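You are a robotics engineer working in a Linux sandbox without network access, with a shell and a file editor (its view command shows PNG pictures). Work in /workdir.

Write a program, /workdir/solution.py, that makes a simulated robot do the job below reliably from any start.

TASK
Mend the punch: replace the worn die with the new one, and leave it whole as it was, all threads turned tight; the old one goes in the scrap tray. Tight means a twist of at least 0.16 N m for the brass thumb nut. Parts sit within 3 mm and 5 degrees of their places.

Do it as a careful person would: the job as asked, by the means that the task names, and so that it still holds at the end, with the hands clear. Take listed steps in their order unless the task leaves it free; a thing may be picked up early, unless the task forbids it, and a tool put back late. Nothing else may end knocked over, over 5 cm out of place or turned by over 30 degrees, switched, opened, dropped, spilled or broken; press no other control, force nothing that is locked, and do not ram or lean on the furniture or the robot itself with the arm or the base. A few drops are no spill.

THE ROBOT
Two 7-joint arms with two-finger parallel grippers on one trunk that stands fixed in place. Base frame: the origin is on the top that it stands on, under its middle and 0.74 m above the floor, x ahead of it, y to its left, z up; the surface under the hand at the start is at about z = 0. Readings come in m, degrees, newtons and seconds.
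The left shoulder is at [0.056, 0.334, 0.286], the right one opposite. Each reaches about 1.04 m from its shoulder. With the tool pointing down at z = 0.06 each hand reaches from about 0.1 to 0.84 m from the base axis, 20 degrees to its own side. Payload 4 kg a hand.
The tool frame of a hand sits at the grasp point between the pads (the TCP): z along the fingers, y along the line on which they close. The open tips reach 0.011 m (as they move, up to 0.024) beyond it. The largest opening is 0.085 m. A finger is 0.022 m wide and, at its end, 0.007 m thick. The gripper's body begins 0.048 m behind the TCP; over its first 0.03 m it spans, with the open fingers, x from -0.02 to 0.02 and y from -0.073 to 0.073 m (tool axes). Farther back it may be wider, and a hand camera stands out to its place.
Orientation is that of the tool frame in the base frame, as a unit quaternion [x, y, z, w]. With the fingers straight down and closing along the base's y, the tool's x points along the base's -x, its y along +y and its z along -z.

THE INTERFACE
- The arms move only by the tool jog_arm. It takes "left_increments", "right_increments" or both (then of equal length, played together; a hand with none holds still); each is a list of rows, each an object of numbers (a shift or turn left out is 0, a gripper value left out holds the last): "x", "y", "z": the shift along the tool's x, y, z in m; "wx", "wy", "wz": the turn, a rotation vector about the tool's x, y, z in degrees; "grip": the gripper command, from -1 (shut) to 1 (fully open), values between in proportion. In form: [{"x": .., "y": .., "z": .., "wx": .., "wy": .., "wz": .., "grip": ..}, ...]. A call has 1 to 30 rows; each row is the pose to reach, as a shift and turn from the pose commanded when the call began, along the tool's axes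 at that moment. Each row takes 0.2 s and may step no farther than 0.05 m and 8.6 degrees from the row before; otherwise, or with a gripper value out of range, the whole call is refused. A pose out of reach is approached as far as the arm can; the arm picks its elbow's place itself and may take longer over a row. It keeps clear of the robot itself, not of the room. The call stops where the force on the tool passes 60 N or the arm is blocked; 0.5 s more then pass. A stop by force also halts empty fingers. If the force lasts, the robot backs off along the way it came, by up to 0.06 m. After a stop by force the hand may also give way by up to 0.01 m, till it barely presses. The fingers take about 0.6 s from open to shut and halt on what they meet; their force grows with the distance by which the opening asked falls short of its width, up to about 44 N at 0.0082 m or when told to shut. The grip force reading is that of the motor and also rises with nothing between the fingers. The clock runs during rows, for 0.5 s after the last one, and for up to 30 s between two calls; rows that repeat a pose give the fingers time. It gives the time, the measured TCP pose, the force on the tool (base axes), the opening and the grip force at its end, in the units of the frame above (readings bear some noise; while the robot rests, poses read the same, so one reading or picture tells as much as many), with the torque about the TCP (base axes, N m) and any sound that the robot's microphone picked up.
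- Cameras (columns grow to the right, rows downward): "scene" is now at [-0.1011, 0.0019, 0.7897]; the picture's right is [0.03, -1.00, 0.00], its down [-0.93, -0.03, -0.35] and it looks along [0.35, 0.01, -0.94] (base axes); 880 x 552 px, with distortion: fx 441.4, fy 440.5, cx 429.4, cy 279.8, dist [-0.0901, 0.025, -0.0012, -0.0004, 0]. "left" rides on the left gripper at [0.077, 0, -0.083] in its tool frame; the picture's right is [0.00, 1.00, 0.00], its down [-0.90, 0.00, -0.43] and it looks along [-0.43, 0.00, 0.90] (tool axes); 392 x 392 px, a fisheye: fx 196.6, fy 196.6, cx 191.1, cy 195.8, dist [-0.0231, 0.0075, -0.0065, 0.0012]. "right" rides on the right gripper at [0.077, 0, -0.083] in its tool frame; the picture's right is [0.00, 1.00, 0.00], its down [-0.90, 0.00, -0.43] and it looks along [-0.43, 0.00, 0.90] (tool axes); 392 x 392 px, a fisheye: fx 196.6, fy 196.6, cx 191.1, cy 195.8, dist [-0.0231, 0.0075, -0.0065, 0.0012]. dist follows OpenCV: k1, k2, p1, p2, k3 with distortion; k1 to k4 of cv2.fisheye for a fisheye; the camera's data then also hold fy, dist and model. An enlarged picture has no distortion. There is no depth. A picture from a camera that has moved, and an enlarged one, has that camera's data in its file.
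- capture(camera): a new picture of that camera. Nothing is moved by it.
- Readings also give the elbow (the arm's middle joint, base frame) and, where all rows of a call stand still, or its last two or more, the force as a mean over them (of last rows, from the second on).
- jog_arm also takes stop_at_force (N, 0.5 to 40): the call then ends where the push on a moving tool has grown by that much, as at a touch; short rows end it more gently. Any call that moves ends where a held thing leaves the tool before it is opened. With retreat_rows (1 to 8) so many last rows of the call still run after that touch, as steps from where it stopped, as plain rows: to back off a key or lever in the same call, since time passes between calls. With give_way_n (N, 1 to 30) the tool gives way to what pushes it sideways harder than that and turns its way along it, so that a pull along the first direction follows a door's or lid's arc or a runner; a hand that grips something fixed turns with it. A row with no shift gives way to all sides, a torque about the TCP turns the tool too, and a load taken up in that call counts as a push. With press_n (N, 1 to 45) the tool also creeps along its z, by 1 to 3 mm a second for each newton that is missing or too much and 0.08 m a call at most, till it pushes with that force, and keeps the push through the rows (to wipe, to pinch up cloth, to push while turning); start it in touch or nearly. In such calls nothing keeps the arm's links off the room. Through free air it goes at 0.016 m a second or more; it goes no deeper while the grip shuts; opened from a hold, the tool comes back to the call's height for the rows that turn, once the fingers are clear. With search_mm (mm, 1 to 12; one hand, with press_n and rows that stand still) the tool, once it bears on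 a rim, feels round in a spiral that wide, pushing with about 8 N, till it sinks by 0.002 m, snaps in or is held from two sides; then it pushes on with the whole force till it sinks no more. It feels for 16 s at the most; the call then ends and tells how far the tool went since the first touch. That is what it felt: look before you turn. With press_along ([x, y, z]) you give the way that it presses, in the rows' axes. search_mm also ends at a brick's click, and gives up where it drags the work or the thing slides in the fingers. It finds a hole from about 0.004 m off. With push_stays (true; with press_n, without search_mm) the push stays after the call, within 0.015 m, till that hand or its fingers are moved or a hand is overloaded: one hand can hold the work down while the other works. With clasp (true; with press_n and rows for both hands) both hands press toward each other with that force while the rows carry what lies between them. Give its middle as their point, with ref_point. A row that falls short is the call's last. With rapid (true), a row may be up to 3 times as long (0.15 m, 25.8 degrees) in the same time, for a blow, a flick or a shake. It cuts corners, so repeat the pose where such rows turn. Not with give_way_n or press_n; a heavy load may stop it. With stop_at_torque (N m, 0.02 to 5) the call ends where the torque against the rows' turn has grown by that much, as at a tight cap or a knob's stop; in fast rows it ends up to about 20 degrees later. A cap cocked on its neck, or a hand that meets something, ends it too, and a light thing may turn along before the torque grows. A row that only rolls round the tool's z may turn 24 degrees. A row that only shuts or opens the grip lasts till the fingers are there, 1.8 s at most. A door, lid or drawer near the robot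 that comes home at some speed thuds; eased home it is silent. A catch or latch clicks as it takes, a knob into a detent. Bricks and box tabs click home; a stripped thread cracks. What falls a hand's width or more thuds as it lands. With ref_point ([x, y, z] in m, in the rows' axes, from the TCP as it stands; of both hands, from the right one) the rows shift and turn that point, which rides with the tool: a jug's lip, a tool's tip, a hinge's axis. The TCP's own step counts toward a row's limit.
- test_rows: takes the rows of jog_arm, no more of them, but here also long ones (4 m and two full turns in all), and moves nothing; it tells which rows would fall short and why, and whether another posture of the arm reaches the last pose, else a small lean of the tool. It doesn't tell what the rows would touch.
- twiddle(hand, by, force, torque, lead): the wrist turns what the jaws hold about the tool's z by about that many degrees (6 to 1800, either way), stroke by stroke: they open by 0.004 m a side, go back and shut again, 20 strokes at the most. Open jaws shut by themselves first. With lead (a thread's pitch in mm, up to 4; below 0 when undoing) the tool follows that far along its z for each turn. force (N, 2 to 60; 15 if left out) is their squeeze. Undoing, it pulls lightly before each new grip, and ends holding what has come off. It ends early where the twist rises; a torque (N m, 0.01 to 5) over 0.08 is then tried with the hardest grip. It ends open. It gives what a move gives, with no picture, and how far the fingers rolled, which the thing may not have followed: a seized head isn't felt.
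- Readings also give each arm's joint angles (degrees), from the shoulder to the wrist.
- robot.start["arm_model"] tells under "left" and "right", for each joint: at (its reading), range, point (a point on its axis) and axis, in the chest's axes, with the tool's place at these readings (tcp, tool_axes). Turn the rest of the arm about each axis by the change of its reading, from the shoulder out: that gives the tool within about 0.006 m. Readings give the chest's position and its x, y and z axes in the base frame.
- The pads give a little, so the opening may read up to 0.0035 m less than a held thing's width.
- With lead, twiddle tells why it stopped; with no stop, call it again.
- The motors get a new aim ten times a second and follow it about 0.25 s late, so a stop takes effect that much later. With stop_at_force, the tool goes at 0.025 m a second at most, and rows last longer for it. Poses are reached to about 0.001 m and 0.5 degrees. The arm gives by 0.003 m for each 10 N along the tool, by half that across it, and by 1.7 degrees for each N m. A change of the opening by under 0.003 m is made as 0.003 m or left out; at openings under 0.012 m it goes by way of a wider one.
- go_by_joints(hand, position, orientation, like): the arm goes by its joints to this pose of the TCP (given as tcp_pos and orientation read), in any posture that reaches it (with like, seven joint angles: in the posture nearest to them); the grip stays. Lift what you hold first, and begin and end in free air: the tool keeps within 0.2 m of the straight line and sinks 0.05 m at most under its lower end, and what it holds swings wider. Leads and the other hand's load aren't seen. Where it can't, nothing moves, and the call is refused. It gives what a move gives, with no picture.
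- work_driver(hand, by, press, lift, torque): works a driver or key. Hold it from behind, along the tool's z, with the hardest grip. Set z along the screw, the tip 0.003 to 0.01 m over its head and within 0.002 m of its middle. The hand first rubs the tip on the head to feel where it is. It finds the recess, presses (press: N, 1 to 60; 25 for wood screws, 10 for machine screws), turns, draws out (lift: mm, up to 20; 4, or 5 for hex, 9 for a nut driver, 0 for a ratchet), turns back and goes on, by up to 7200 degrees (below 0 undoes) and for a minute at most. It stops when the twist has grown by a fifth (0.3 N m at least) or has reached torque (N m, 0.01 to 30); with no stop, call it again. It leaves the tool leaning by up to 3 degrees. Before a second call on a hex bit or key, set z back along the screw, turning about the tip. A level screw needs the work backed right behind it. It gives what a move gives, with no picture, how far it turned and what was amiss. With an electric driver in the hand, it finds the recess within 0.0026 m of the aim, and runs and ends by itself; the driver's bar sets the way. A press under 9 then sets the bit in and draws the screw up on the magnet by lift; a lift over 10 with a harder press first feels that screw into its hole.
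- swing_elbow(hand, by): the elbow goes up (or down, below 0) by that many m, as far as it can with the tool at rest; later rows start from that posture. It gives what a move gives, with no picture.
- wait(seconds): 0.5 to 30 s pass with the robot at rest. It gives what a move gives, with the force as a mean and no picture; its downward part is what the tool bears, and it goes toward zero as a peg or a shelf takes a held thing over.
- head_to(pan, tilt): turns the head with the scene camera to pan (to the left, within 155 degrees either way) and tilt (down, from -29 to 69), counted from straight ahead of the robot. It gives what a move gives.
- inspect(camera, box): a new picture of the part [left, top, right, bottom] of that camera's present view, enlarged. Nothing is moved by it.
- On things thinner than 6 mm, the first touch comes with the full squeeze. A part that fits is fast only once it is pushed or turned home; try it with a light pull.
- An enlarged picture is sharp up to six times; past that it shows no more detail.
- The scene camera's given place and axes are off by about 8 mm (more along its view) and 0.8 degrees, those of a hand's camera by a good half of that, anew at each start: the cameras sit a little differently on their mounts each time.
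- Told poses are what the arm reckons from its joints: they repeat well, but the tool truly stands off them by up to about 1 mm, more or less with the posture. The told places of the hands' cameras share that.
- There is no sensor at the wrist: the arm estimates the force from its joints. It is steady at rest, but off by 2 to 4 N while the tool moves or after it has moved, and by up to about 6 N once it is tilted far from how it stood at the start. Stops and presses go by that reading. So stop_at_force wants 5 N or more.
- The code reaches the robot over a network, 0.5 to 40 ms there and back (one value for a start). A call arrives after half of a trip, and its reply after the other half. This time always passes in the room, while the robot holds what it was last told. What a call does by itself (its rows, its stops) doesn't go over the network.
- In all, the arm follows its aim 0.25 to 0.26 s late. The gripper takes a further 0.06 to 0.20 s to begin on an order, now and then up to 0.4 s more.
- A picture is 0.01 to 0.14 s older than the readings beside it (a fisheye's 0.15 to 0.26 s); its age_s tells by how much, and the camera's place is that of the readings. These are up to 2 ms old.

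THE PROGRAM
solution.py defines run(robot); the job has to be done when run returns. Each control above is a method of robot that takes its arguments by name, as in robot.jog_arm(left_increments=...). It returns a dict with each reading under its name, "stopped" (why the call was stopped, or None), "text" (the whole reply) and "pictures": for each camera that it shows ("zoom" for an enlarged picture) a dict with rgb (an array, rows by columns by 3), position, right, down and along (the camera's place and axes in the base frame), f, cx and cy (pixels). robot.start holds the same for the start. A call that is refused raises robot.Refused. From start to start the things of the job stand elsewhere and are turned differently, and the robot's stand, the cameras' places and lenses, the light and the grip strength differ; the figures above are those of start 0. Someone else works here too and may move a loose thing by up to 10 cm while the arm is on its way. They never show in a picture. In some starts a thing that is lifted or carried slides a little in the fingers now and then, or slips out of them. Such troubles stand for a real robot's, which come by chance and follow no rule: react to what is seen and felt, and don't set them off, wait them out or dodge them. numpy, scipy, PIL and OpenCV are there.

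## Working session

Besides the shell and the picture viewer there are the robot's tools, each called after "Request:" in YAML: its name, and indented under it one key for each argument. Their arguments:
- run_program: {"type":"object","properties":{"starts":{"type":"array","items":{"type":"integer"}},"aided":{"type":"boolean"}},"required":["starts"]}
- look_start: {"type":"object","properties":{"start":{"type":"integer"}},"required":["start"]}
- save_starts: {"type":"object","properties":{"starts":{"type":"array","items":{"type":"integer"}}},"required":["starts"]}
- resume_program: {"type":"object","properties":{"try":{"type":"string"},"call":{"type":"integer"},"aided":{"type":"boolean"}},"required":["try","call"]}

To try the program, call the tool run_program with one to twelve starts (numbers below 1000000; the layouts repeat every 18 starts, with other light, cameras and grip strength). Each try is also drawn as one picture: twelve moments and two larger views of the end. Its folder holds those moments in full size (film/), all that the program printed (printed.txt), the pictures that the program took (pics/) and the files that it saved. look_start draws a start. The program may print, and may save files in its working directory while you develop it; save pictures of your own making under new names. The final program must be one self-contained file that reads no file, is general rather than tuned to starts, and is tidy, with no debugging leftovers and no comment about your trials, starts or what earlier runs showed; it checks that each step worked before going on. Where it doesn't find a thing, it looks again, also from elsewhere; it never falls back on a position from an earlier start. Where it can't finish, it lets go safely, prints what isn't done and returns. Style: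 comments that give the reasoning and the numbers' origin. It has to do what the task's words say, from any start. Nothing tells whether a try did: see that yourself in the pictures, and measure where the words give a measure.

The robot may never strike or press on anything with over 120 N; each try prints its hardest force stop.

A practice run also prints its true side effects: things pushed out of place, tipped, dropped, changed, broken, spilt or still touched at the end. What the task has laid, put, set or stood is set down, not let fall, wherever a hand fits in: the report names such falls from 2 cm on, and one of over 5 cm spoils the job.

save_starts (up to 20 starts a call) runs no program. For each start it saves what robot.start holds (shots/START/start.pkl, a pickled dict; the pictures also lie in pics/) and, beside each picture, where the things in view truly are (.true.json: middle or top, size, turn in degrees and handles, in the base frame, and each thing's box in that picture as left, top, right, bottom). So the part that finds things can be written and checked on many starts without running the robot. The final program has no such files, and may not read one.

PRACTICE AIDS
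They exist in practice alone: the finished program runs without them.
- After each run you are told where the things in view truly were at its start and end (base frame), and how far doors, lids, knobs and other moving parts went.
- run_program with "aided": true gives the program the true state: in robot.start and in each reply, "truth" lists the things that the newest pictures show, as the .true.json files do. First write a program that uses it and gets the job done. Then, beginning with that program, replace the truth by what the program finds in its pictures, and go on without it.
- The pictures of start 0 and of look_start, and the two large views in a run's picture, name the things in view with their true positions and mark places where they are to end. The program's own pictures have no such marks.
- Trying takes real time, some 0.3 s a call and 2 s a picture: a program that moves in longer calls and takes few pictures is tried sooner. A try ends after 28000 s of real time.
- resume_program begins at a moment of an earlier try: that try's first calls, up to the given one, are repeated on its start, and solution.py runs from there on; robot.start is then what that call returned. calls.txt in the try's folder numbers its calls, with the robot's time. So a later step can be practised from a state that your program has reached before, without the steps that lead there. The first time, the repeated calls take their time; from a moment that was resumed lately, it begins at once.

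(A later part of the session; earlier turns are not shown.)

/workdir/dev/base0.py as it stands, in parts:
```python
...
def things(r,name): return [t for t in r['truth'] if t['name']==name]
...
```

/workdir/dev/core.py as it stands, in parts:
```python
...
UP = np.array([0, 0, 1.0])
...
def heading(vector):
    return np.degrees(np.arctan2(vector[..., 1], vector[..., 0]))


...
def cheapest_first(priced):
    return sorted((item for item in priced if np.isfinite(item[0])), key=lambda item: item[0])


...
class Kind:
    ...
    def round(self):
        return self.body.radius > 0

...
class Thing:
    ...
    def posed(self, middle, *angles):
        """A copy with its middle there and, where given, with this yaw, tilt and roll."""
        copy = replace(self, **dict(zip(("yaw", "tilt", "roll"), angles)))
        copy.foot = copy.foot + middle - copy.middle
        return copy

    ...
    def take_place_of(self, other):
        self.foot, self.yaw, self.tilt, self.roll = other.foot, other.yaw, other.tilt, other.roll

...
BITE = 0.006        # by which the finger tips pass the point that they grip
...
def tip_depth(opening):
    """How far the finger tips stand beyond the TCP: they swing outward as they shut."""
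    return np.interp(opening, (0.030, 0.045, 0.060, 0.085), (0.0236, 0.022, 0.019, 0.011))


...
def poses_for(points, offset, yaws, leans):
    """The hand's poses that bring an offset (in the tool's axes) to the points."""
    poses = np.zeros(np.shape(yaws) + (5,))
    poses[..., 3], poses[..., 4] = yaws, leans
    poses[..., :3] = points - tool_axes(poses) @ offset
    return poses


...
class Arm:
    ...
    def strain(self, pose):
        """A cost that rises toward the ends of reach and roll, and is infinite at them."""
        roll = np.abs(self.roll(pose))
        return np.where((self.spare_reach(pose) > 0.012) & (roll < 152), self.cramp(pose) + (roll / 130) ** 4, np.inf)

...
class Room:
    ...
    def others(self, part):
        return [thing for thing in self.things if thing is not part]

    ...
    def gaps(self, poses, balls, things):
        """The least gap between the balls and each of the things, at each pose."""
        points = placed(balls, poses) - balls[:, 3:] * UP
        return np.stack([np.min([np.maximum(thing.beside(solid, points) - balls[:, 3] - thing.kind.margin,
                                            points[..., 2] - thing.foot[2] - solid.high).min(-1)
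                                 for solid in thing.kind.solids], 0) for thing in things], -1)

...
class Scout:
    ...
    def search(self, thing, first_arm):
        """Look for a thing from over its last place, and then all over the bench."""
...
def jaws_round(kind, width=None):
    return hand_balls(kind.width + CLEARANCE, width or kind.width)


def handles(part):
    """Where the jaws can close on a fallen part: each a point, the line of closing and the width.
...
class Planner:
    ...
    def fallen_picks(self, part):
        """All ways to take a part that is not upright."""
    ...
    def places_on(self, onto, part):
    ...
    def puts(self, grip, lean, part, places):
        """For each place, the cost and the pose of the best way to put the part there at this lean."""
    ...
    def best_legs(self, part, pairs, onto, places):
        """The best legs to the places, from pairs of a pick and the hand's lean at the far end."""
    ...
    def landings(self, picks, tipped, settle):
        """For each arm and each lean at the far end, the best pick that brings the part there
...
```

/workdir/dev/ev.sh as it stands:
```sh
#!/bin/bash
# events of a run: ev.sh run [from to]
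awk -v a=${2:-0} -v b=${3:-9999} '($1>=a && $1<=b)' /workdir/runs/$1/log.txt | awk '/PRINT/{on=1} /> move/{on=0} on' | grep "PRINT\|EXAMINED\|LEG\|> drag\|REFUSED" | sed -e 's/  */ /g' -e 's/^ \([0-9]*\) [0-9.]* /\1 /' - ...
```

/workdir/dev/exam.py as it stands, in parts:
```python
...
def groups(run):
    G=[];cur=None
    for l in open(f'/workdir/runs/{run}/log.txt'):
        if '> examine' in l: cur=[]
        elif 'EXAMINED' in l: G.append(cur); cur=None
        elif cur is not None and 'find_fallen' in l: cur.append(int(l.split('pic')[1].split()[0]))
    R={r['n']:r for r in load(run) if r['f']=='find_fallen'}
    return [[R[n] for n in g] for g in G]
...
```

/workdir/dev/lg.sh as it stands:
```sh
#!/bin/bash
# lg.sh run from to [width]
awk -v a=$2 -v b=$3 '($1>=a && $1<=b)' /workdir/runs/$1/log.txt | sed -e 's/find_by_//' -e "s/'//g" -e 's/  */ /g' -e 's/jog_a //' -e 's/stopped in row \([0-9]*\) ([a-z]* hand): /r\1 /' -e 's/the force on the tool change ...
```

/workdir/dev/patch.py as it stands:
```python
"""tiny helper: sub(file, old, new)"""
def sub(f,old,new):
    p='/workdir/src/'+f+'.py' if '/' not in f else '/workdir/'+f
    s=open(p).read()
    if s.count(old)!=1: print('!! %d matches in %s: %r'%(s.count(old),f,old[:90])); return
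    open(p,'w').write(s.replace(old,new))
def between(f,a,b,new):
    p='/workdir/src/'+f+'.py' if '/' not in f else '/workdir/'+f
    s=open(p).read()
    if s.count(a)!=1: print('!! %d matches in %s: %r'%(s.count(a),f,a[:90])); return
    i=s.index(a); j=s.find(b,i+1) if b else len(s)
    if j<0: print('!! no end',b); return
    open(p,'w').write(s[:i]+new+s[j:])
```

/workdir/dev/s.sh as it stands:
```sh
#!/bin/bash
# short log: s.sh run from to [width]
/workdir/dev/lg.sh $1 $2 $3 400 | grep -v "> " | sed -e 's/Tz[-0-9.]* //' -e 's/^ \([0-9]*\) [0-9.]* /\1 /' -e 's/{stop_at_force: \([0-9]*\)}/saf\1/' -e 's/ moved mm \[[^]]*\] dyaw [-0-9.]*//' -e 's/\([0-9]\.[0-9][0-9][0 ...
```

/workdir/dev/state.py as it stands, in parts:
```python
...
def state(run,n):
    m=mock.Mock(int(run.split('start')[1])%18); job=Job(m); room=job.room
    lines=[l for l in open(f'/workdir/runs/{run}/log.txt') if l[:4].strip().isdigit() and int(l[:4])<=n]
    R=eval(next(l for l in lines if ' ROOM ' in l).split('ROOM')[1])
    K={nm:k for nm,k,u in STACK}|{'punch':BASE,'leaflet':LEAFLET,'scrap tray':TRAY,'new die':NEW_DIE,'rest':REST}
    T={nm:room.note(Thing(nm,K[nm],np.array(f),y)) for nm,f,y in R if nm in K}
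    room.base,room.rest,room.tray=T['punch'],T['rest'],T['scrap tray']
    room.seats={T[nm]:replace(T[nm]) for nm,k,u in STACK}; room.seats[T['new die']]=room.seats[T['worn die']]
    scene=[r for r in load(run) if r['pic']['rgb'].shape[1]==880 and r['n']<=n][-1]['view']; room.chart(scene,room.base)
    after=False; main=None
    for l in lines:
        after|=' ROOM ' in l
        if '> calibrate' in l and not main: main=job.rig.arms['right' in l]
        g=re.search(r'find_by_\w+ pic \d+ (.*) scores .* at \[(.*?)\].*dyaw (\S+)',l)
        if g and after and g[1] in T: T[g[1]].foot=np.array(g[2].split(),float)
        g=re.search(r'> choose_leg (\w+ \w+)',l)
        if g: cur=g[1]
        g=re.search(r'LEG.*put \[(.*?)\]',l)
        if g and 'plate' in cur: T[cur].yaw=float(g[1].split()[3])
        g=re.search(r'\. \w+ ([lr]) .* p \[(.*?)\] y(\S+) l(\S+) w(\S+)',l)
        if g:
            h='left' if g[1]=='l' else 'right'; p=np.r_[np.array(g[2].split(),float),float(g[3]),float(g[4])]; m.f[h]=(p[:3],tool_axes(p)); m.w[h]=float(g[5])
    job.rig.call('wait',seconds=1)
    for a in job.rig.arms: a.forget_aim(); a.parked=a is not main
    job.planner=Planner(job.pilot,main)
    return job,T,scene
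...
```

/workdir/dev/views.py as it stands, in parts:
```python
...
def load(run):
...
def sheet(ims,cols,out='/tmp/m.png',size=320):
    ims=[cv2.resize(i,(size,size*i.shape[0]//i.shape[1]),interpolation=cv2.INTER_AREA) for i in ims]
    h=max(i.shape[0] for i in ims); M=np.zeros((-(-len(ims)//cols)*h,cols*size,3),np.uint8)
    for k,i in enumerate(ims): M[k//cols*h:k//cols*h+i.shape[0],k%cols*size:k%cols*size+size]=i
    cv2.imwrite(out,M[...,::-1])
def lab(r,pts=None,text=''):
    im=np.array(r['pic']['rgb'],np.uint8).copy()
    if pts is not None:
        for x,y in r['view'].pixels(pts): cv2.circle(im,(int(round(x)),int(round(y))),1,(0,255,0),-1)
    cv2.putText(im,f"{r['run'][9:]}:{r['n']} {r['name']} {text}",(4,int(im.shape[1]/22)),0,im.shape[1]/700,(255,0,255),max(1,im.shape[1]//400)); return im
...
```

View /tmp/m.png

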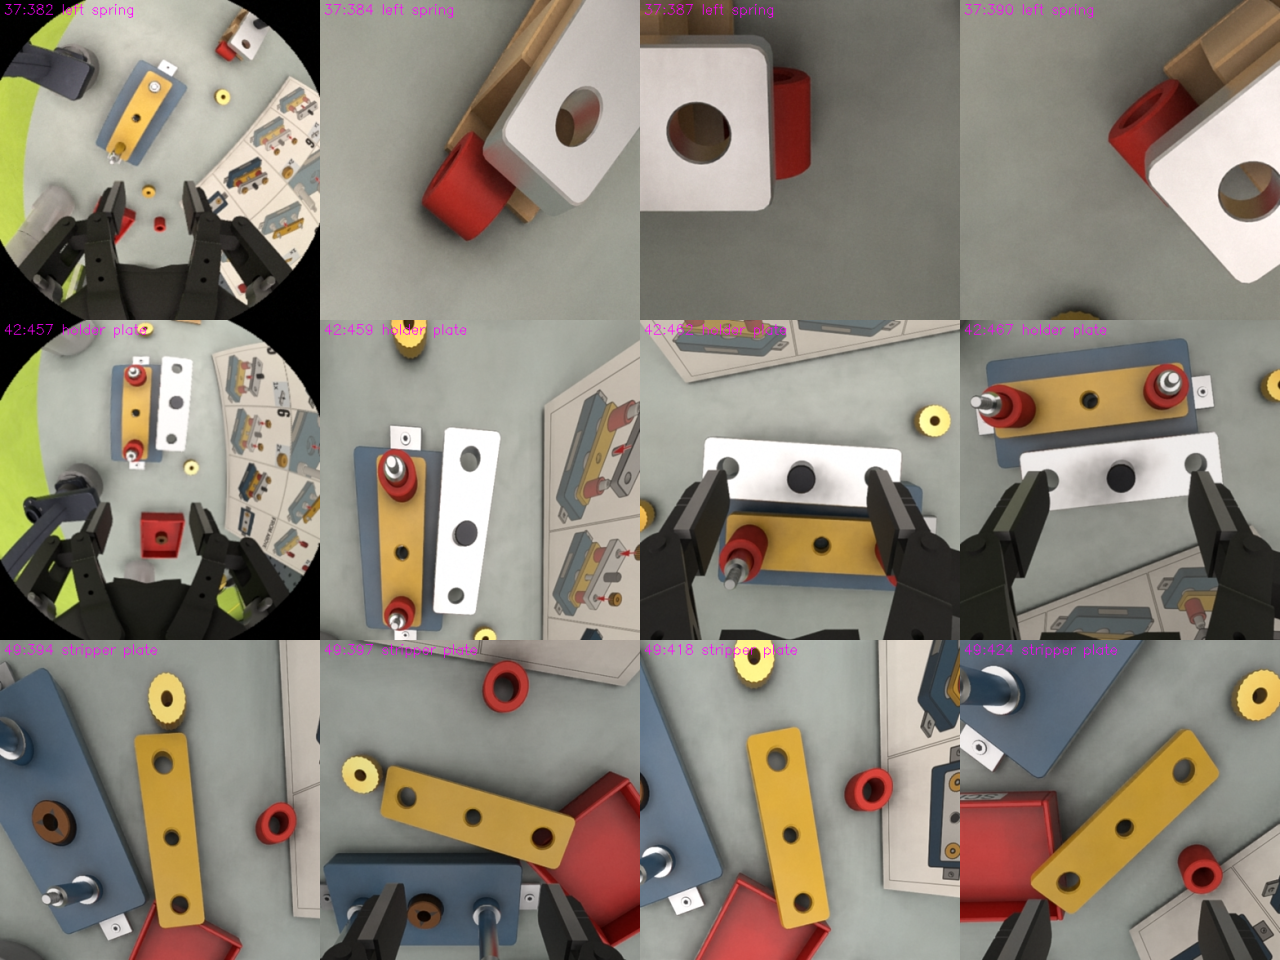

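```bash
cd /workdir; export OMP_NUM_THREADS=1; dev/s.sh 019_start49 392 440 200 | cut -c1-220| head -60; grep ROOM runs/019_start49/log.txt | cut -c1-900
```

```text
392 SEE find_fallen pic 392 stripper plate scores [0.95, 0.93, 0.59] at [0.239 0.072 0.018] miss mm [-0.3 1.4] top -2.9 tilt 12/14 yaw 0.1
394 SEE find_fallen pic 394 stripper plate scores [0.97, 0.95, 0.91] at [0.239 0.071 0.016] miss mm [-0.1 0.6] top -5.0 tilt 11/14 yaw 0.1
395 . r 13 p [0.239 0.072 0.160] y-0.3 l0.1 w0.060 F [0. -2.5 -1.4] 
397 SEE find_fallen pic 397 stripper plate scores [0.97, 0.75, 0.71] at [0.238 0.071 0.018 ] miss mm [-0.4 0.7] top -1.1 tilt 14/14 yaw 0.1
398 . r 24 p [0.24 0.074 0.16 ] y139.9 l0.2 w0.060 F [0.6 -0.1 -0.6] 
400 SEE find_fallen pic 400 stripper plate scores [0.96, 0.78, 0.73] at [0.238 0.071 0.017] miss mm [-0.4 -0. ] top -0.9 tilt 14/14 yaw 0.4
400 EXAMINED [0.239 0.072 0.023] ypr -104 -12 -9 miss mm [-0.3 0.6] top 0.3 tilt 15/14 yaw 0.2
400 ! NoWay in choose_leg: there is no way to carry the stripper plate
400 PRINT there is no way to carry the stripper plate; trying again
401 . r 5 p [0.189 0.073 0.159] y139.8 l0.2 w0.060 F [0.4 -0.8 -2. ] 
402 . r 19 p [0.408 -0.422 0.160] y17.6 l0.2 w0.060 F [-0.6 -1. -0.9] 
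403 . r 18 p [0.060 -0.709 0.251 ] y-89.9 l-0.0 w0.060 F [0.5 -2.3 -0.8] 
404 . swing r 0 {by: 0.3} p [0.060 -0.709 0.251 ] y-89.9 l-0.0 w0.060 F [-0.6 -1.3 -0.6] REACHw 1 
404 ! NoWay in choose_leg: there is no way to carry the stripper plate
404 PRINT there is no way to carry the stripper plate; trying again
405 . l 1 p [0.060 0.709 0.249] y90.2 l0.1 w0.000 F [2.9 -0.3 -2.5] 
406 . l 27 p [0.24 0.072 0.120] y-40.1 l0.2 w0.000 F [1.5 0.9 -3.5] 
407 . l 19 saf8 p [0.239 0.073 0.053] y-40.0 l-0.3 w0.000 F [3.1 1.1 1.2] STOP r19 touch 
408 . l 10 {press_n: 8, press_along: [0.00525068460840401, -0.0, 0.999868667503947]} p [0.260 0.038 0.054] y-40.0 l-0.1 w0.000 F [-1.2 3.7 8.5] 
409 . l 3 p [0.260 0.038 0.1 ] y-39.9 l0.1 w0.000 F [1.2 0.7 -3.1] 
410 . r 1 p [0.061 -0.709 0.250] y-89.9 l-0.0 w0.060 F [-0.7 -1.2 -0.5] 
411 . r 2 p [0.061 -0.709 0.280] y-89.9 l0.1 w0.060 F [0.1 -0.8 -3.8] 
413 . l 28 p [0.061 0.71 0.251] y89.7 l0.2 w0.000 F [1.3 0.5 -0.8] 
414 . r 29 p [0.210 -0.002 0.221] y70.0 l0.1 w0.060 F [-0.2 -1.5 -1.8] 
416 SEE find_fallen pic 416 stripper plate scores [0.96, 0.91, 0.61] at [0.259 0.040 0.017] miss mm [-2. 1.4] top -1.6 tilt 13/15 yaw -0.6
418 SEE find_fallen pic 418 stripper plate scores [0.94, 0.86, 0.84] at [0.259 0.039 0.017] miss mm [-1.6 0.6] top -2.3 tilt 13/15 yaw -0.3
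419 . r 15 p [0.260 0.042 0.161] y-10.0 l0.1 w0.060 F [0.2 -0.5 -1.6] 
421 SEE find_fallen pic 421 stripper plate scores [0.96, 0.88, 0.79] at [0.259 0.039 0.017] miss mm [-1.2 0.5] top -1.8 tilt 14/15 yaw -0.7
422 . r 24 p [0.260 0.041 0.160] y130.1 l0.0 w0.060 F [1.3 -1.6 -1.8] 
424 SEE find_fallen pic 424 stripper plate scores [0.89, 0.83, 0.59] at [0.259 0.039 0.017] miss mm [-1.7 0.6] top -1.3 tilt 14/15 yaw -0.3
424 EXAMINED [0.260 0.040 0.022] ypr -98 -11 -10 miss mm [-1.4 0.5] top -1.3 tilt 15/15 yaw -0.5
424 LEG right 30.0 w 0.044 top [1. 0. -0.] pick [0.259 0.032 0.037 80.632 30. ] put [0.247 -0.281 0.032 30. -50. ] onto None
425 . r 1 p [0.260 0.041 0.160] y129.9 l0.2 w0.060 F [1.2 -1.6 -1.9] 
426 . r 15 p [0.259 0.032 0.087] y80.6 l29.8 w0.060 F [0. -1.5 -1.5] 
427 . r 2 p [0.259 0.032 0.065] y80.7 l29.9 w0.060 F [0.9 -1.4 -0.8] 
428 . r 6 saf10 p [0.259 0.032 0.037] y80.8 l30.0 w0.060 F [0.8 -1. -1.2] 
429 . r 1 p [0.259 0.032 0.038] y80.8 l30.0 w0.044 F [0.5 -1.1 -0.6] 
430 . r 6 p [0.259 0.031 0.082] y80.7 l30.0 w0.044 F [-2.1 -0.7 -2.1] 
431 . r 23 p [0.247 -0.281 0.127] y30.1 l-49.8 w0.044 F [0.3 -0.7 -3.3] 
432 . r 30 saf8 p [0.247 -0.281 0.088] y30.0 l-50.0 w0.044 F [0. -1.4 -0.7] STOP r12 touch 
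433 . r 21 saf8 p [0.247 -0.281 0.088] y30.2 l-49.9 w0.044 F [0.5 -1.3 -0.6] STOP r2 touch 
434 . r 2 p [0.248 -0.280 0.127] y29.7 l-50.1 w0.044 F [0.8 -1.9 -4.1] 
434 ! Trouble in set_down: the stripper plate finds no footing
434 PRINT the stripper plate finds no footing; trying again
434 LEG right 30.0 w 0.044 top [1. 0. -0.] pick None put [0.368 -0.227 0.032 -60. -50. ] onto None
435 . r 23 p [0.368 -0.227 0.126] y-60.1 l-49.8 w0.044 F [1.5 -2.1 -1.7] 
436 . r 30 saf8 p [0.368 -0.228 0.088] y-60.1 l-49.7 w0.044 F [-0.4 -2.1 0.6] STOP r12 touch 
437 . r 21 saf8 p [0.368 -0.227 0.088] y-59.7 l-50.0 w0.044 F [-0.5 -1. 0.9] STOP r3 touch 
438 . r 2 p [0.367 -0.227 0.127] y-60.0 l-49.8 w0.044 F [-0.6 -1. -2.4] 
438 ! Trouble in set_down: the stripper plate finds no footing
438 PRINT the stripper plate finds no footing; trying again
438 LEG right 30.0 w 0.044 top [1. 0. -0.] pick None put [0.296 -0.353 0.032 -60. -50. ] onto None
439 . r 12 p [0.295 -0.353 0.127 ] y-60.1 l-50.1 w0.044 F [-0.5 -2.1 -1.4] 
440 . r 30 saf8 p [0.296 -0.352 0.088] y-60.1 l-50.1 w0.044 F [-0.7 -1.5 -0.2] STOP r12 touch 
  41   92.1   ROOM [('mast', [0.0, 0.0, 0.0], 0.0), ("mast's foot", [0.0, 0.0, 0.0], 0.0), ('pedestal', [0.06, 0.33, 0.0], 0.0), ('pedestal', [0.06, -0.33, 0.0], 0.0), ('punch', [0.148, 0.118, 0.0], -90.1), ('worn die', [0.148, 0.118, 0.016], -90.1), ('stripper plate', [0.148, 0.118, 0.037], -90.1), ('left spring', [0.148, 0.176, 0.047], -90.1), ('right spring', [0.147, 0.06, 0.047], -90.1), ('holder plate', [0.148, 0.118, 0.079], -90.1), ('left nut', [0.148, 0.176, 0.096], -90.1), ('right nut', [0.147, 0.06, 0.096], -90.1), ('leaflet', [0.472, 0.158, 0.0], -91.6), ('scrap tray', [0.188, -0.054, 0.0], -138.0), ('new die', [0.081, -0.196, -0.0], 177.9), ('rest', [0.226, 0.388, 0.0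], -90.0), ('wall', [0.579, 0.118, 0.0], -90.1)]
```

```bash
cd /workdir; export OMP_NUM_THREADS=1; dev/s.sh 019_start40 380 403 260 | head -30; grep ROOM runs/019_start40/log.txt | cut -c1-1000; dev/ev.sh 019_start40 100 260 | head -12
```

```text
380 . r 24 p [0.307 -0.027 0.159] y120.2 l0.1 w0.046 F [0.2 1.7 -1. ] 
382 SEE find_fallen pic 382 right spring scores [0.97, 0.96, 0.95] at [0.307 -0.029 -0.002] miss mm [-0.1 -0.9] top -1.9 tilt 1/0
382 EXAMINED [0.306 -0.028 0.016 ] ypr -14 0 0 miss mm [-0.2 -0.6] top -0.0 tilt 0/0
382 LEG right 0 w 0.03 top [0. 0. 1.] pick [0.306 -0.028 0.028 0. 0. ] put [0.125 0.050 0.075 37.231 0. ] onto punch
383 . r 1 p [0.307 -0.027 0.159] y120.2 l0.1 w0.046 F [0.2 1.6 -0.9] 
384 . r 21 p [0.306 -0.028 0.079 ] y-0.1 l-0.1 w0.046 F [0.1 0.6 -1.1] 
386 SEE edges pic 386 right spring scores [0.94] at [0.307 -0.028 0. ] miss mm [0.1 -0.4] top -0.0 tilt 0/0
387 . r 2 p [0.307 -0.028 0.056] y-0.1 l0.2 w0.046 F [-1.3 1.4 0. ] 
388 . r 6 saf10 p [0.307 -0.028 0.028] y-0.1 l0.1 w0.046 F [-0.2 0.6 -0.4] 
389 . r 1 p [0.307 -0.028 0.028] y-0.1 l0.2 w0.030 F [-0.1 0.5 -0.1] 
390 . r 5 p [0.307 -0.028 0.066] y-0.1 l0.2 w0.030 F [-1.1 1.1 -1.2] 
391 . r 14 p [0.125 0.049 0.156] y37.1 l-0.1 w0.030 F [-1.3 0.3 -1.5] 
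393 SEE find_in_hand pic 393 right spring scores [0.36] at [0.125 0.049 0.13 ] miss mm [-0.2 -0.6] top 2.0 tilt 0/0
394 . r 1 p [0.126 0.050 0.145] y37.1 l-0.1 w0.030 F [-1.1 -0.2 -1. ] 
395 . r 25 saf8 p [0.125 0.049 0.076 ] y37.1 l-0.1 w0.030 F [0.5 0.3 -1. ] STOP r21 touch 
396 . r 1 p [0.125 0.049 0.075] y37.1 l-0.1 w0.045 F [0.2 0.4 -1.8] 
397 . r 3 p [0.125 0.050 0.126 ] y37.1 l-0.0 w0.045 F [-0.4 1.4 -1. ] 
399 SEE edges pic 399 right spring scores [0.68, 0.35] at [0.125 0.05 0.047 ] miss mm [-0.2 -0. ] top 0.0 tilt 0/0
399 ! NoWay in choose_leg: there is no way to carry the holder plate
399 PRINT there is no way to carry the holder plate; trying again
400 . r 5 p [0.161 0.085 0.125] y37.1 l-0.1 w0.045 F [-0.8 1.9 0.2] 
401 . r 17 p [0.434 -0.404 0.140] y-29.3 l-0.1 w0.045 F [-0.1 1.2 -0.7] 
402 . r 17 p [0.060 -0.709 0.249] y-90.0 l-0.1 w0.045 F [0.2 -0.3 -1.5] 
402 ! NoWay in choose_leg: there is no way to carry the holder plate
402 PRINT there is no way to carry the holder plate; trying again
402 ! NoWay in choose_leg: there is no way to carry the holder plate
402 PRINT there is no way to carry the holder plate; trying again
403 . r 5 p [0.061 -0.759 0.248] y-89.8 l-0.2 w0.045 F [-0.7 1.4 -1.2] 
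  41   88.9   ROOM [('mast', [0.0, 0.0, 0.0], 0.0), ("mast's foot", [0.0, 0.0, 0.0], 0.0), ('pedestal', [0.06, 0.33, 0.0], 0.0), ('pedestal', [0.06, -0.33, 0.0], 0.0), ('punch', [0.118, 0.108, 0.0], -82.8), ('worn die', [0.118, 0.108, 0.016], -82.8), ('stripper plate', [0.118, 0.108, 0.037], -82.8), ('left spring', [0.111, 0.165, 0.047], -82.8), ('right spring', [0.126, 0.05, 0.047], -82.8), ('holder plate', [0.118, 0.108, 0.079], -82.8), ('left nut', [0.111, 0.165, 0.096], -82.8), ('right nut', [0.126, 0.05, 0.096], -82.8), ('leaflet', [0.409, 0.278, 0.0], -73.0), ('scrap tray', [0.214, -0.168, 0.0], -80.0), ('new die', [0.229, 0.124, -0.0], 140.3), ('rest', [0.162, 0.386, 0.0], -84.0), ('wall', [0.545, 0.162, 0.0], -82.8)]
125 STAGED holder plate tilt 15 [0.21 0.26 0.12]
130 the holder plate is not in the fingers
144 EX no [-35 -105] top 34 tilt 15/118 yaw -25.7
156 EX no [127 -91] top 78 tilt 93/118 yaw -30.2
165 EX [0.158 0.238 0.025] ypr -60 0 117 [-4 -2] top -15 tilt 117/118 yaw -0.1
165 LEG right -10 w 0.016 top [0. -1 0.] pick [0.146 0.259 0.046 -60 -10] put [0.373 -0.072 0.045 0. -10] None
187 EX [0.397 -0.072 0.023] ypr -0 0 89 [-0.6 -0.3] top -0.1 tilt 89/90 yaw -0.1
187 LEG right -50 w 0.02 top [-0. 0. 1] pick [0.397 -0.109 0.035 269 -50] put [0.171 0.378 0.090 141 40] rest
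211 EX [0.163 0.383 0.053] ypr -112 0 0 [-0.7 -0.] top -1 tilt 0/0 yaw 0.2
213 the right hand was stopped on its way
217 LEG right 0 w 0.03 top [0. 0. 1] pick [0.125 0.050 0.075 30 0.] put [0.326 -0.054 0.028 15 0.] None
```

```bash
cd /workdir; export OMP_NUM_THREADS=1; cat dev/mc.py | head -80; python3 - <<'E'
import sys; sys.path.insert(0,'dev')
from state import *
job,T,scene=state('019_start49',400)
p=T['stripper plate']; p.take_place_of(p.posed(np.array([.239,.072,.023]),-104,-12,-9))
for t in job.room.things: print(t.name,t.foot)
pl=job.planner
picks=list(pl.fallen_picks(p)); print(len(picks))
for k in cheapest_first(picks)[:8]: print(k.cost,k.grip.arm.side,k.grip.width,k.pose,k.grip.up)
st=pl.landings(picks,(0,180),3); print([(round(a.cost,1),a.grip.lean,l) for a,l in st])
places=pl.places_on(None,p); print(len(places))
print(len(pl.best_legs(p,st,None,places)))
for a,l in st: print(l,pl.puts(a.grip,l,p,places)[0].min(),a.grip.middle)
E
```

```text
"""planner coverage for random fallen poses: mc.py seed per_carry layouts..."""
import sys,copy,os,collections
sys.path.insert(0,'/workdir/dev')
from mock import *
def snaps(n):
    f=f'/tmp/snap{n}.pkl'
    m=Mock(n); job=Job(m); main,stack,die=job.scout.survey(); job.planner=Planner(job.pilot,main)
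    if not os.path.exists(f):
        S=[]; tr=Pilot.travel
        def t(self,arm,goal):
            if arm.hold:
                way=self.room.route(arm,arm.pose,goal,arm.opening,arm.hold)
                if apart(way[0],way[-1])>.09: S.append((arm.hold.part.name,j2.steps[0][1] and j2.steps[0][1].name,arm.side,way,arm.hold.yaw,{x.name:(x.foot.copy(),x.yaw) for x in self.room.things}))
            return tr(self,arm,goal)
        Pilot.travel=t; j2=Job(Mock(n))
        with contextlib.redirect_stdout(io.StringIO()): j2.work()
        Pilot.travel=tr; pickle.dump(S,open(f,'wb'))
    return m,job,pickle.load(open(f,'rb'))
def rest(p,z=0):
    p.foot=p.foot+(z-p.at(*cloud(p.kind).T)[:,2].min())*UP
def hit(room,p,z):
    P=p.at(*cloud(p.kind).T); P=np.vstack([P,(P+p.middle)/2,(3*P+p.middle)/4])
    return min((t.beside(s,P).min() for t in room.others(p) for s in t.kind.solids if t.foot[2]+s.high>z+.001 and t.foot[2]+s.low<z+.03))<0.001
def fall(room,p,xy,yaw,rng):
    k=p.kind
    roll=rng.choice({NUT:[0,180,180,90,42],HOLDER:[90,118,58],STRIPPER:[0]}.get(k,[0,90,90]))*rng.choice([-1,1])
    p.yaw,p.tilt,p.roll=(rng.uniform(0,360) if k.round else yaw+rng.normal()*15),0,roll
    d=toward(p.yaw)*rng.choice([-1,1]) if k.round else toward(rng.uniform(0,360))
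    far=rng.exponential(.08 if k.round and abs(roll)==90 else .03)
    for i in range(200):
        p.take_place_of(p.posed(np.r_[xy+rng.normal(size=2)*.001*i,0]))
        z=.024 if k.round and room.base.beside(BASE.body,p.middle)<-.003 else .005 if k.round and room.tray.beside(TRAY.body,p.middle)<0 else 0
        rest(p,z)
        if not hit(room,p,z): break
    for i in range(int(far/.002)):
        q=p.posed(p.middle+.002*d)
        if hit(room,q,z) or room.grid.read(room.to_edge,q.middle)<.02 or (z==.024 and room.base.beside(BASE.body,q.middle)>-.003): break
        p.take_place_of(q)
def settle(p,leg):
    h=Hold(p,leg.pick,leg.grip); A=tool_axes(leg.put); up=A@leg.grip.up; mid=leg.put[:3]+A@leg.grip.middle
    if abs(up[2])>.5: p.take_place_of(Thing('',p.kind,leg.place[:3].copy(),leg.place[3]))
    else: p.take_place_of(p.posed(mid,heading(up)+90,0,90)); rest(p)
def setarm(m,job,side,pose):
    m.f[side]=(pose[:3],tool_axes(pose)); job.rig.call('wait',seconds=1)
    for a in job.rig.arms:
        a.forget_aim()
        if a.side==side: a.parked=False
def setup(m,job,snap,seed):
    name,goal,side,way,hy,T=snap; room=job.room; N={t.name:t for t in room.things}; rng=np.random.default_rng(seed); room.used=[]
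    for p in list(room.seats)+[room.tray]: p.take_place_of(Thing('',p.kind,*T[p.name]))
    i=np.argmin(abs(apart(way,way[0])-rng.uniform()*apart(way[0],way[-1]))); w=way[i]
    job.pilot.make_room_for(job.rig.arms[side=='right']); setarm(m,job,side,np.r_[w[:2],.2,w[3],0]); p=N[name]; fall(room,p,w[:2],w[3]+hy,rng)
    return p,goal and N[goal]
def solve(m,job,p,goal):
    out=''
    for i in range(7):
        try:
            leg=job.planner.choose_leg(p,goal); settle(p,leg); job.room.used.append(p.foot); setarm(m,job,leg.grip.arm.side,np.r_[leg.put[:2],.2,leg.put[3:]]); out+=' %s%d>%d'%(leg.grip.arm.side[0],leg.pick[4],leg.put[4])+'_'*bool(p.tipped)
            if leg.onto is goal and not p.tipped: return True,out
        except NoWay:
            try: arm,pose,shift=job.planner.choose_drag(p)
            except NoWay: return False,out+' nodrag'
            p.foot=p.foot+shift[:3]; out+=' drag'
    return False,out
if __name__=='__main__':
    for n in map(int,sys.argv[3:]):
        m,job,S=snaps(n)
        for j,s in enumerate(S):
            for k in range(int(sys.argv[2])):
                seed=int(sys.argv[1])*100000+n*1000+j*10+k; p,goal=setup(m,job,s,seed); room=job.room; o=p.middle-room.base.foot; t=time.time()
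                P=p.at(*cloud(p.kind).T); near=sorted((round(1000*x.beside(x.kind.body,P).min()),x.name) for x in room.others(p))[:2]
                d='%d %s roll %d yaw %d at %.2f,%.2f,%.2f %s'%(seed,p.name,p.roll,p.yaw,*p.middle,near)
                ok,out=solve(m,job,p,goal); print('OK' if ok else 'FAIL',d,out,'%.0fs'%(time.time()-t),flush=True)
mast [0. 0. 0.]
mast's foot [0. 0. 0.]
pedestal [0.06 0.33 0.  ]
pedestal [ 0.06 -0.33  0.  ]
punch [0.148 0.118 0.   ]
worn die [0.148 0.118 0.016]
stripper plate [0.238 0.071 0.018]
left spring [ 0.29  -0.144  0.   ]
right spring [0.271 0.072 0.   ]
holder plate [0.147 0.118 0.079]
left nut [0.272 0.162 0.   ]
right nut [0.254 0.253 0.   ]
leaflet [0.472 0.158 0.   ]
scrap tray [ 0.188 -0.054  0.   ]
new die [ 0.081 -0.196 -0.   ]
rest [0.226 0.388 0.   ]
wall [0.579 0.117 0.   ]
0
[]
1364
0
```

```bash
cd /workdir; export OMP_NUM_THREADS=1; python3 - <<'E'
import sys; sys.path.insert(0,'dev')
from patch import *
sub('dev/state.py',"""        g=re.search(r'> choose_leg""","""        g=re.search(r'> search (\\w+ \\w+)',l)
        if g: sought=g[1]
        g=re.search(r'EXAMINED \\[(.*?)\\] ypr (\\S+) (\\S+) (\\S+)',l)
        if g and after: T[sought].take_place_of(T[sought].posed(np.array(g[1].split(),float),*map(float,g.groups()[1:])))
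        g=re.search(r'> choose_leg""")
E
python3 - <<'E'
import sys; sys.path.insert(0,'dev')
from state import *
job,T,scene=state('019_start49',400)
p=T['stripper plate']
for t in job.room.things[4:]: print(t.name,t.foot,round(t.yaw))
pl=job.planner
picks=list(pl.fallen_picks(p)); print(len(picks))
for k in cheapest_first(picks)[:8]: print(k.cost,k.grip.arm.side,k.grip.width,k.pose,k.grip.up)
for point,line,width in handles(p):
    poses=poses_for(point,(tip_depth(width)-BITE)*UP,heading(line)+np.array([90,270,90,270]),np.array([0,0,10,10]))
    print(poses,job.rig.arms[1].strain(poses)); g=job.room.gaps(poses,jaws_round(p.kind,width),job.room.others(p)); print([(job.room.others(p)[i].name,round(x,4)) for i,x in zip(g.argmin(1),g.min(1))])
E
dev/ev.sh 019_start49 0 392 | tail -22
```

```text
185 there is no way to carry the holder plate
188 there is no way to carry the holder plate
188 > drag holder plate
214 EX [0.343 0.317 0.024] ypr -113 2 -114 [4 -1] top -15 tilt 114/118 yaw 0.1
214 there is no way to carry the holder plate
217 there is no way to carry the holder plate
217 > drag holder plate
241 EX [0.360 0.350 0.024] ypr -112 0 -117 [3 -0.9] top -16 tilt 117/118 yaw 0.1
241 there is no way to carry the holder plate
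244 there is no way to carry the holder plate
244 > drag holder plate
272 EX [0.341 0.360 0.024] ypr -112 0 -65 [3 -1] top -12 tilt 65/65 yaw 0.1
272 LEG right 10 w 0.016 top [0. -1 0.] pick [0.329 0.331 0.045 68 10] put [0.348 -0.144 0.045 0. 10] None
294 EX [0.379 -0.143 0.024] ypr 180 -0 -90 [-0.4 1] top 0.2 tilt 90/90 yaw -0.3
294 LEG right -50 w 0.02 top [-0. 0. 1] pick [0.379 -0.180 0.035 269 -50] put [0.233 0.379 0.090 135 40] rest
318 EX [0.224 0.388 0.053] ypr 45 0 0 [-0.8 0.1] top -0.9 tilt 0/0 yaw -0.3
326 STAGED right spring tilt 25 [0.15 0.06 0.17]
331 the right spring is not in the fingers
345 EX [0.162 0.090 0.063] ypr -41 0 0 [-0.6 0.6] top 0.1 tilt 0/0
345 LEG right 0 w 0.03 top [0. 0. 1] pick [0.162 0.090 0.075 75 0.] put [0.272 0.072 0.028 45 0.] None
381 STAGED stripper plate tilt 0.0 [0.22 0.08 0.08]
386 the stripper plate is not in the fingersTraceback (most recent call last):
  File "<stdin>", line 3, in <module>
  File "/workdir/dev/state.py", line 34, in state
    job.planner=Planner(job.pilot,main)
                ~~~~~~~^^^^^^^^^^^^^^^^
  File "/workdir/dev/core.py", line 1482, in __init__
    self.sweeps = [(seat.foot, self.free_sweep(nut)) for nut, seat in self.room.seats.items() if nut.kind is NUT]
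                               ~~~~~~~~~~~~~~~^^^^^
  File "/workdir/dev/core.py", line 1492, in free_sweep
    raise Stuck(f"there is no room to turn the {nut.name}")
core.Stuck: there is no room to turn the left nut
```

```bash
sleep 500; ls /tmp/ex_019*|wc -l
```

```text
12
```

```bash
cd /workdir; python3 - <<'E'
import pickle,glob,collections
R=[r for f in glob.glob('/tmp/ex_019*') for r in pickle.load(open(f,'rb'))]
K=collections.defaultdict(list)
for r in sorted(R,key=lambda r:r['score']): K[r['kind'],r['d']<.012].append('%.2f'%r['score']+(f"({r['run'][9:]}:{r['ns'][0]},{r['tip'][0]},v{r['nv']})" if (r['d']<.012)==(r['score']<.68) or .5<r['score']<.68 else ''))
for k in sorted(K): print(k,' '.join(K[k]))
E
```

```text
('HOLDER', np.True_) 0.61(49:235,117,v3) 0.63(40:158,117,v3) 0.66(49:179,114,v3) 0.66(49:208,114,v3) 0.68 0.71 0.72 0.76 0.76 0.82 0.87 0.93 0.95 0.96 0.96 0.98 0.99
('NEW_DIE', np.True_) 0.76 0.77 0.78 0.80 0.81 0.81 0.82 0.83 0.83 0.83 0.86 0.86 0.89
('NUT', np.False_) 0.40 0.44 0.44 0.46 0.60(38:86,11,v3) 0.60(36:251,96,v2) 0.84(50:116,4,v3)
('NUT', np.True_) 0.68 0.73 0.74 0.76 0.77 0.79 0.80 0.80 0.81 0.82 0.82 0.83 0.85 0.86 0.86 0.86 0.86 0.86 0.86 0.90 0.92 0.92 0.93 0.93 0.93 0.95 0.97
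('SPRING', np.True_) 0.60(37:384,93,v2) 0.82 0.84 0.85 0.87 0.92 0.95 0.95 0.96 0.96 0.97 0.98 0.99 0.99
('STRIPPER', np.False_) 0.94(42:263,1,v3) 0.97(42:326,1,v3) 0.97(42:284,0,v3) 0.97(42:305,1,v3) 0.98(42:236,1,v3)
('STRIPPER', np.True_) 0.84 0.85 0.87 0.88 0.88 0.89 0.90 0.90 0.90 0.91 0.91 0.91 0.92 0.92 0.92 0.92 0.92 0.93 0.93 0.93 0.93 0.94 0.94 0.94 0.95 0.95 0.95 0.96 0.96 0.96 0.96 0.96 0.97 0.98 0.99
('WORN_DIE', np.False_) 0.93(41:249,6,v3)
('WORN_DIE', np.True_) 0.78 0.81 0.86 0.86 0.86 0.94
```

```bash
cd /workdir; export OMP_NUM_THREADS=1; grep -n "EXAMINED \[0.13" runs/019_start50/log.txt | head -2 | cut -c1-150; dev/ev.sh 019_start42 228 330 | head -20; dev/ev.sh 019_start39 0 900 | grep -A16 "STAGED stripper" | cut -c1-130;  dev/ev.sh 019_start53 0 900 | grep -A12 "STAGED stripper" | cut -c1-130; dev/ev.sh 019_start50 100 135
```

```text
391: 349  892.1      EXAMINED [0.1318 0.2044 0.037 ] ypr -171 -3 89 miss mm [5.8 4.4] top -26.7 tilt 89/0
228 the stripper plate is not in the fingers
242 EX [0.240 -0.064 0.005] ypr -174 0 0 
242 there is no way to carry the stripper plate
246 there is no way to carry the stripper plate
246 > drag stripper plate
269 EX [0.208 -0.045 0.005] ypr -175 0 0 
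269 LEG right 0 w 0.044 top [0. 0. 1] pick [0.208 -0.045 0.023 4 0.] put [0.344 -0.288 0.023 330 0.] None
276 the fingers met something at the stripper plate
290 EX [0.208 -0.046 0.005] ypr -175 0 0 
290 LEG right 0 w 0.044 top [0. 0. 1] pick [0.208 -0.046 0.023 4 0.] put [0.344 -0.288 0.023 330 0.] None
297 the fingers met something at the stripper plate
311 EX [0.208 -0.046 0.005] ypr -175 0 0 
311 LEG right 0 w 0.044 top [0. 0. 1] pick [0.208 -0.046 0.023 4 0.] put [0.344 -0.288 0.023 330 0.] None
318 the fingers met something at the stripper plate
236 STAGED stripper plate tilt 15 [0.2 -0.02 0.16]
241 the stripper plate is not in the fingers
255 EX [0.250 -0.021 0.005] ypr -101 0 0 [-0.1 0.3] top 0.0 tilt 0/0 yaw 0.6
255 there is no way to carry the stripper plate
258 there is no way to carry the stripper plate
258 > drag stripper plate
278 EX [0.252 -0.060 0.005] ypr -102 0 0 [0. -0.2] top 0.0 tilt 0/0 yaw 0.0
278 LEG right 0 w 0.044 top [0. 0. 1] pick [0.252 -0.060 0.023 78 0.] put [0.506 0.18 0.023 450 0.] None
285 the fingers met something at the stripper plate
299 EX [0.251 -0.060 0.005] ypr -102 0 0 [-0.6 -0.1] top 0.0 tilt 0/0 yaw -0.0
299 LEG right 0 w 0.044 top [0. 0. 1] pick [0.251 -0.060 0.023 77 0.] put [0.506 0.18 0.023 450 0.] None
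306 the fingers met something at the stripper plate
320 EX [0.251 -0.060 0.005] ypr -102 0 0 [-0.6 -0.3] top 0.0 tilt 0/0 yaw -0.1
320 LEG right 0 w 0.044 top [0. 0. 1] pick [0.251 -0.060 0.023 77 0.] put [0.506 0.18 0.023 450 0.] None
327 the fingers met something at the stripper plate
341 EX [0.251 -0.060 0.005] ypr -102 0 0 [-0.4 -0.4] top 0.0 tilt 0/0 yaw -0.1
341 LEG right 0 w 0.044 top [0. 0. 1] pick [0.251 -0.060 0.023 77 0.] put [0.506 0.18 0.023 450 0.] None
329 STAGED stripper plate tilt 0.0 [0.14 -0.16 0.08]
334 the stripper plate is not in the fingers
348 EX [0.122 -0.169 0.005] ypr -77 0 0 [-0.2 -0.3] top 0.0 tilt 0/0 yaw -0.0
348 LEG left 0 w 0.044 top [0. 0. 1] pick [0.122 -0.169 0.023 -77 0.] put [0.074 -0.162 0.023 300 0.] None
355 the fingers met something at the stripper plate
369 EX [0.122 -0.169 0.005] ypr -77 0 0 [-0.3 -0.4] top 0.0 tilt 0/0 yaw -0.0
369 LEG left 0 w 0.044 top [0. 0. 1] pick [0.122 -0.169 0.023 -77 0.] put [0.074 -0.162 0.023 300 0.] None
376 the fingers met something at the stripper plate
390 EX [0.122 -0.169 0.005] ypr -77 0 0 [-0.1 -0.4] top 0.0 tilt 0/0 yaw 0.0
390 LEG left 0 w 0.044 top [0. 0. 1] pick [0.122 -0.169 0.023 -76 0.] put [0.074 -0.162 0.023 300 0.] None
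397 the fingers met something at the stripper plate
411 EX [0.122 -0.169 0.005] ypr -77 0 0 [-0.3 -0.4] top 0.0 tilt 0/0 yaw 0.0
411 LEG left 0 w 0.044 top [0. 0. 1] pick [0.122 -0.169 0.023 -76 0.] put [0.074 -0.162 0.023 300 0.] None
103 STAGED right nut tilt 25 [0.23 0.15 0.08]
108 the right nut is not in the fingers
123 EX [0.204 0.138 0.006] ypr -7 -1 -177 
123 LEG right -20 w 0.029 top [1 0. -0.1] pick [0.209 0.141 0.027 385 -20] put [0.236 -0.308 0.024 90 60] None
```

```bash
cd /workdir; export OMP_NUM_THREADS=1; dev/s.sh 019_start42 270 276; dev/s.sh 019_start42 333 342;  dev/s.sh 019_start39 279 285; dev/s.sh 019_start53 349 355; dev/s.sh 019_start50 338 349 | grep SEE; python3 - <<'E'
import sys; sys.path.insert(0,'dev')
from views import *
ims=[]
for run,ns in ((42,(273,)),(39,(282,)),(53,(352,)),(50,(341,343,346,349))):
    ims+=[lab(r) for r in load(f'019_start{run}') if r['n'] in ns]
sheet(ims,4)
E
```

```text
270 . r 1 p [0.206 -0.045 0.159] y129.8 l0.1 w0.060 F [0. 0.4 -0.2] 
271 . r 21 p [0.208 -0.044 0.073] y4.6 l-0.0 w0.060 F [1.5 -0.4 0.9] 
273 SEE edges pic 273 stripper plate scores [0.97, 0.29, 0.24] at [0.207 -0.045 0. ] 
274 . r 2 p [0.207 -0.045 0.051] y4.6 l-0.0 w0.060 F [0.3 -1.1 0. ] 
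275 . r 6 saf10 p [0.207 -0.045 0.035] y4.7 l0.1 w0.060 F [1.1 -1.1 2.4] STOP r6 touch 
276 . r 3 p [0.207 -0.045 0.084] y4.7 l0.1 w0.060 F [0.5 -1.1 -0.6] 
276 ! Lost in take: the fingers met something at the stripper plate
276 PRINT the fingers met something at the stripper plate; trying again
333 . r 1 p [0.208 -0.045 0.159] y129.9 l0.0 w0.060 F [1.8 -0.2 0. ] 
334 . r 21 p [0.207 -0.045 0.073] y4.5 l-0.1 w0.060 F [1.6 -0.5 0.4] 
336 SEE edges pic 336 stripper plate scores [0.98, 0.29, 0.24] at [0.207 -0.046 0. ] 
337 . r 2 p [0.207 -0.047 0.051] y4.6 l-0.1 w0.060 F [0. -2.3 0.9] 
338 . r 6 saf10 p [0.208 -0.046 0.023] y4.5 l0.0 w0.060 F [1.9 -1.1 -0.2] 
339 . r 1 p [0.207 -0.046 0.023] y4.5 l0.0 w0.044 F [1.4 -1.1 0.5] 
340 . r 5 p [0.207 -0.046 0.062 ] y4.6 l0.0 w0.044 F [2. -0.3 -3.2] 
341 . r 20 p [0.343 -0.288 0.061] y-29.9 l-0.1 w0.044 F [0.2 -0.1 -2.1] 
342 . r 16 saf8 p [0.343 -0.288 0.023] y-29.9 l-0.1 w0.044 F [1.4 -0.4 2.7] STOP r12 touch 
279 . r 1 p [0.252 -0.059 0.159 ] y120.0 l-0.2 w0.060 F [-1.3 0.5 -1.8] 
280 . r 10 p [0.251 -0.059 0.073] y77.9 l-0.1 w0.060 F [-0.2 0.7 -1.8] 
282 SEE edges pic 282 stripper plate scores [0.98, 0.31, 0.29] at [0.252 -0.060 -0. ] miss mm [0. -0.4] top 0.0 tilt 0/0 yaw -0.0
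283 . r 2 p [0.252 -0.060 0.051] y77.9 l-0.1 w0.060 F [-0.7 1.6 -1.8] 
284 . r 6 saf10 p [0.252 -0.060 0.036] y77.9 l-0.0 w0.060 F [-0.5 1.9 -1.2] STOP r6 touch 
285 . r 3 p [0.252 -0.059 0.087] y77.9 l0.0 w0.060 F [-1.5 0.9 -3.6] 
285 ! Lost in take: the fingers met something at the stripper plate
285 PRINT the fingers met something at the stripper plate; trying again
349 . l 1 p [0.123 -0.169 0.16 ] y-10.2 l0.2 w0.059 F [-2.5 0. -1. ] 
350 . l 13 p [0.122 -0.168 0.073] y-76.9 l-0.1 w0.059 F [1.4 0.8 0.2] 
352 SEE edges pic 352 stripper plate scores [0.95, 0.32, 0.30] at [0.122 -0.169 0. ] miss mm [-0.4 -0.5] top 0.0 tilt 0/0 yaw -0.0
353 . l 2 p [0.122 -0.169 0.051] y-76.9 l-0.1 w0.059 F [-0.2 -0.2 3. ] 
354 . l 6 saf10 p [0.122 -0.169 0.036] y-76.8 l-0.1 w0.059 F [0.2 0.7 3.2] STOP r6 touch 
355 . l 3 p [0.123 -0.168 0.086] y-76.8 l-0.1 w0.059 F [-0.1 -1.1 0. ] 
355 ! Lost in take: the fingers met something at the stripper plate
355 PRINT the fingers met something at the stripper plate; trying again
339 SEE find_fallen pic 339 right spring scores [0.70, 0.68, 0.66] at [0.123 0.204 0.032] miss mm [-3.7 7.2] top -12.6 tilt 11/0
341 SEE find_fallen pic 341 right spring scores [0.64, 0.60, 0.57] at [0.123 0.203 0.035] miss mm [-1.8 3.8] top -11.4 tilt 1/0
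345 SEE find_fallen pic 345 right spring scores [0.61, 0.60, 0.58] at [0.136 0.185 0.049 ] miss mm [8.2 1.8] top -15.1 tilt 90/0
349 SEE find_fallen pic 349 right spring scores [0.58, 0.54, 0.53] at [0.130 0.199 0.023] miss mm [9. -6.] top -20.2 tilt 24/0
```

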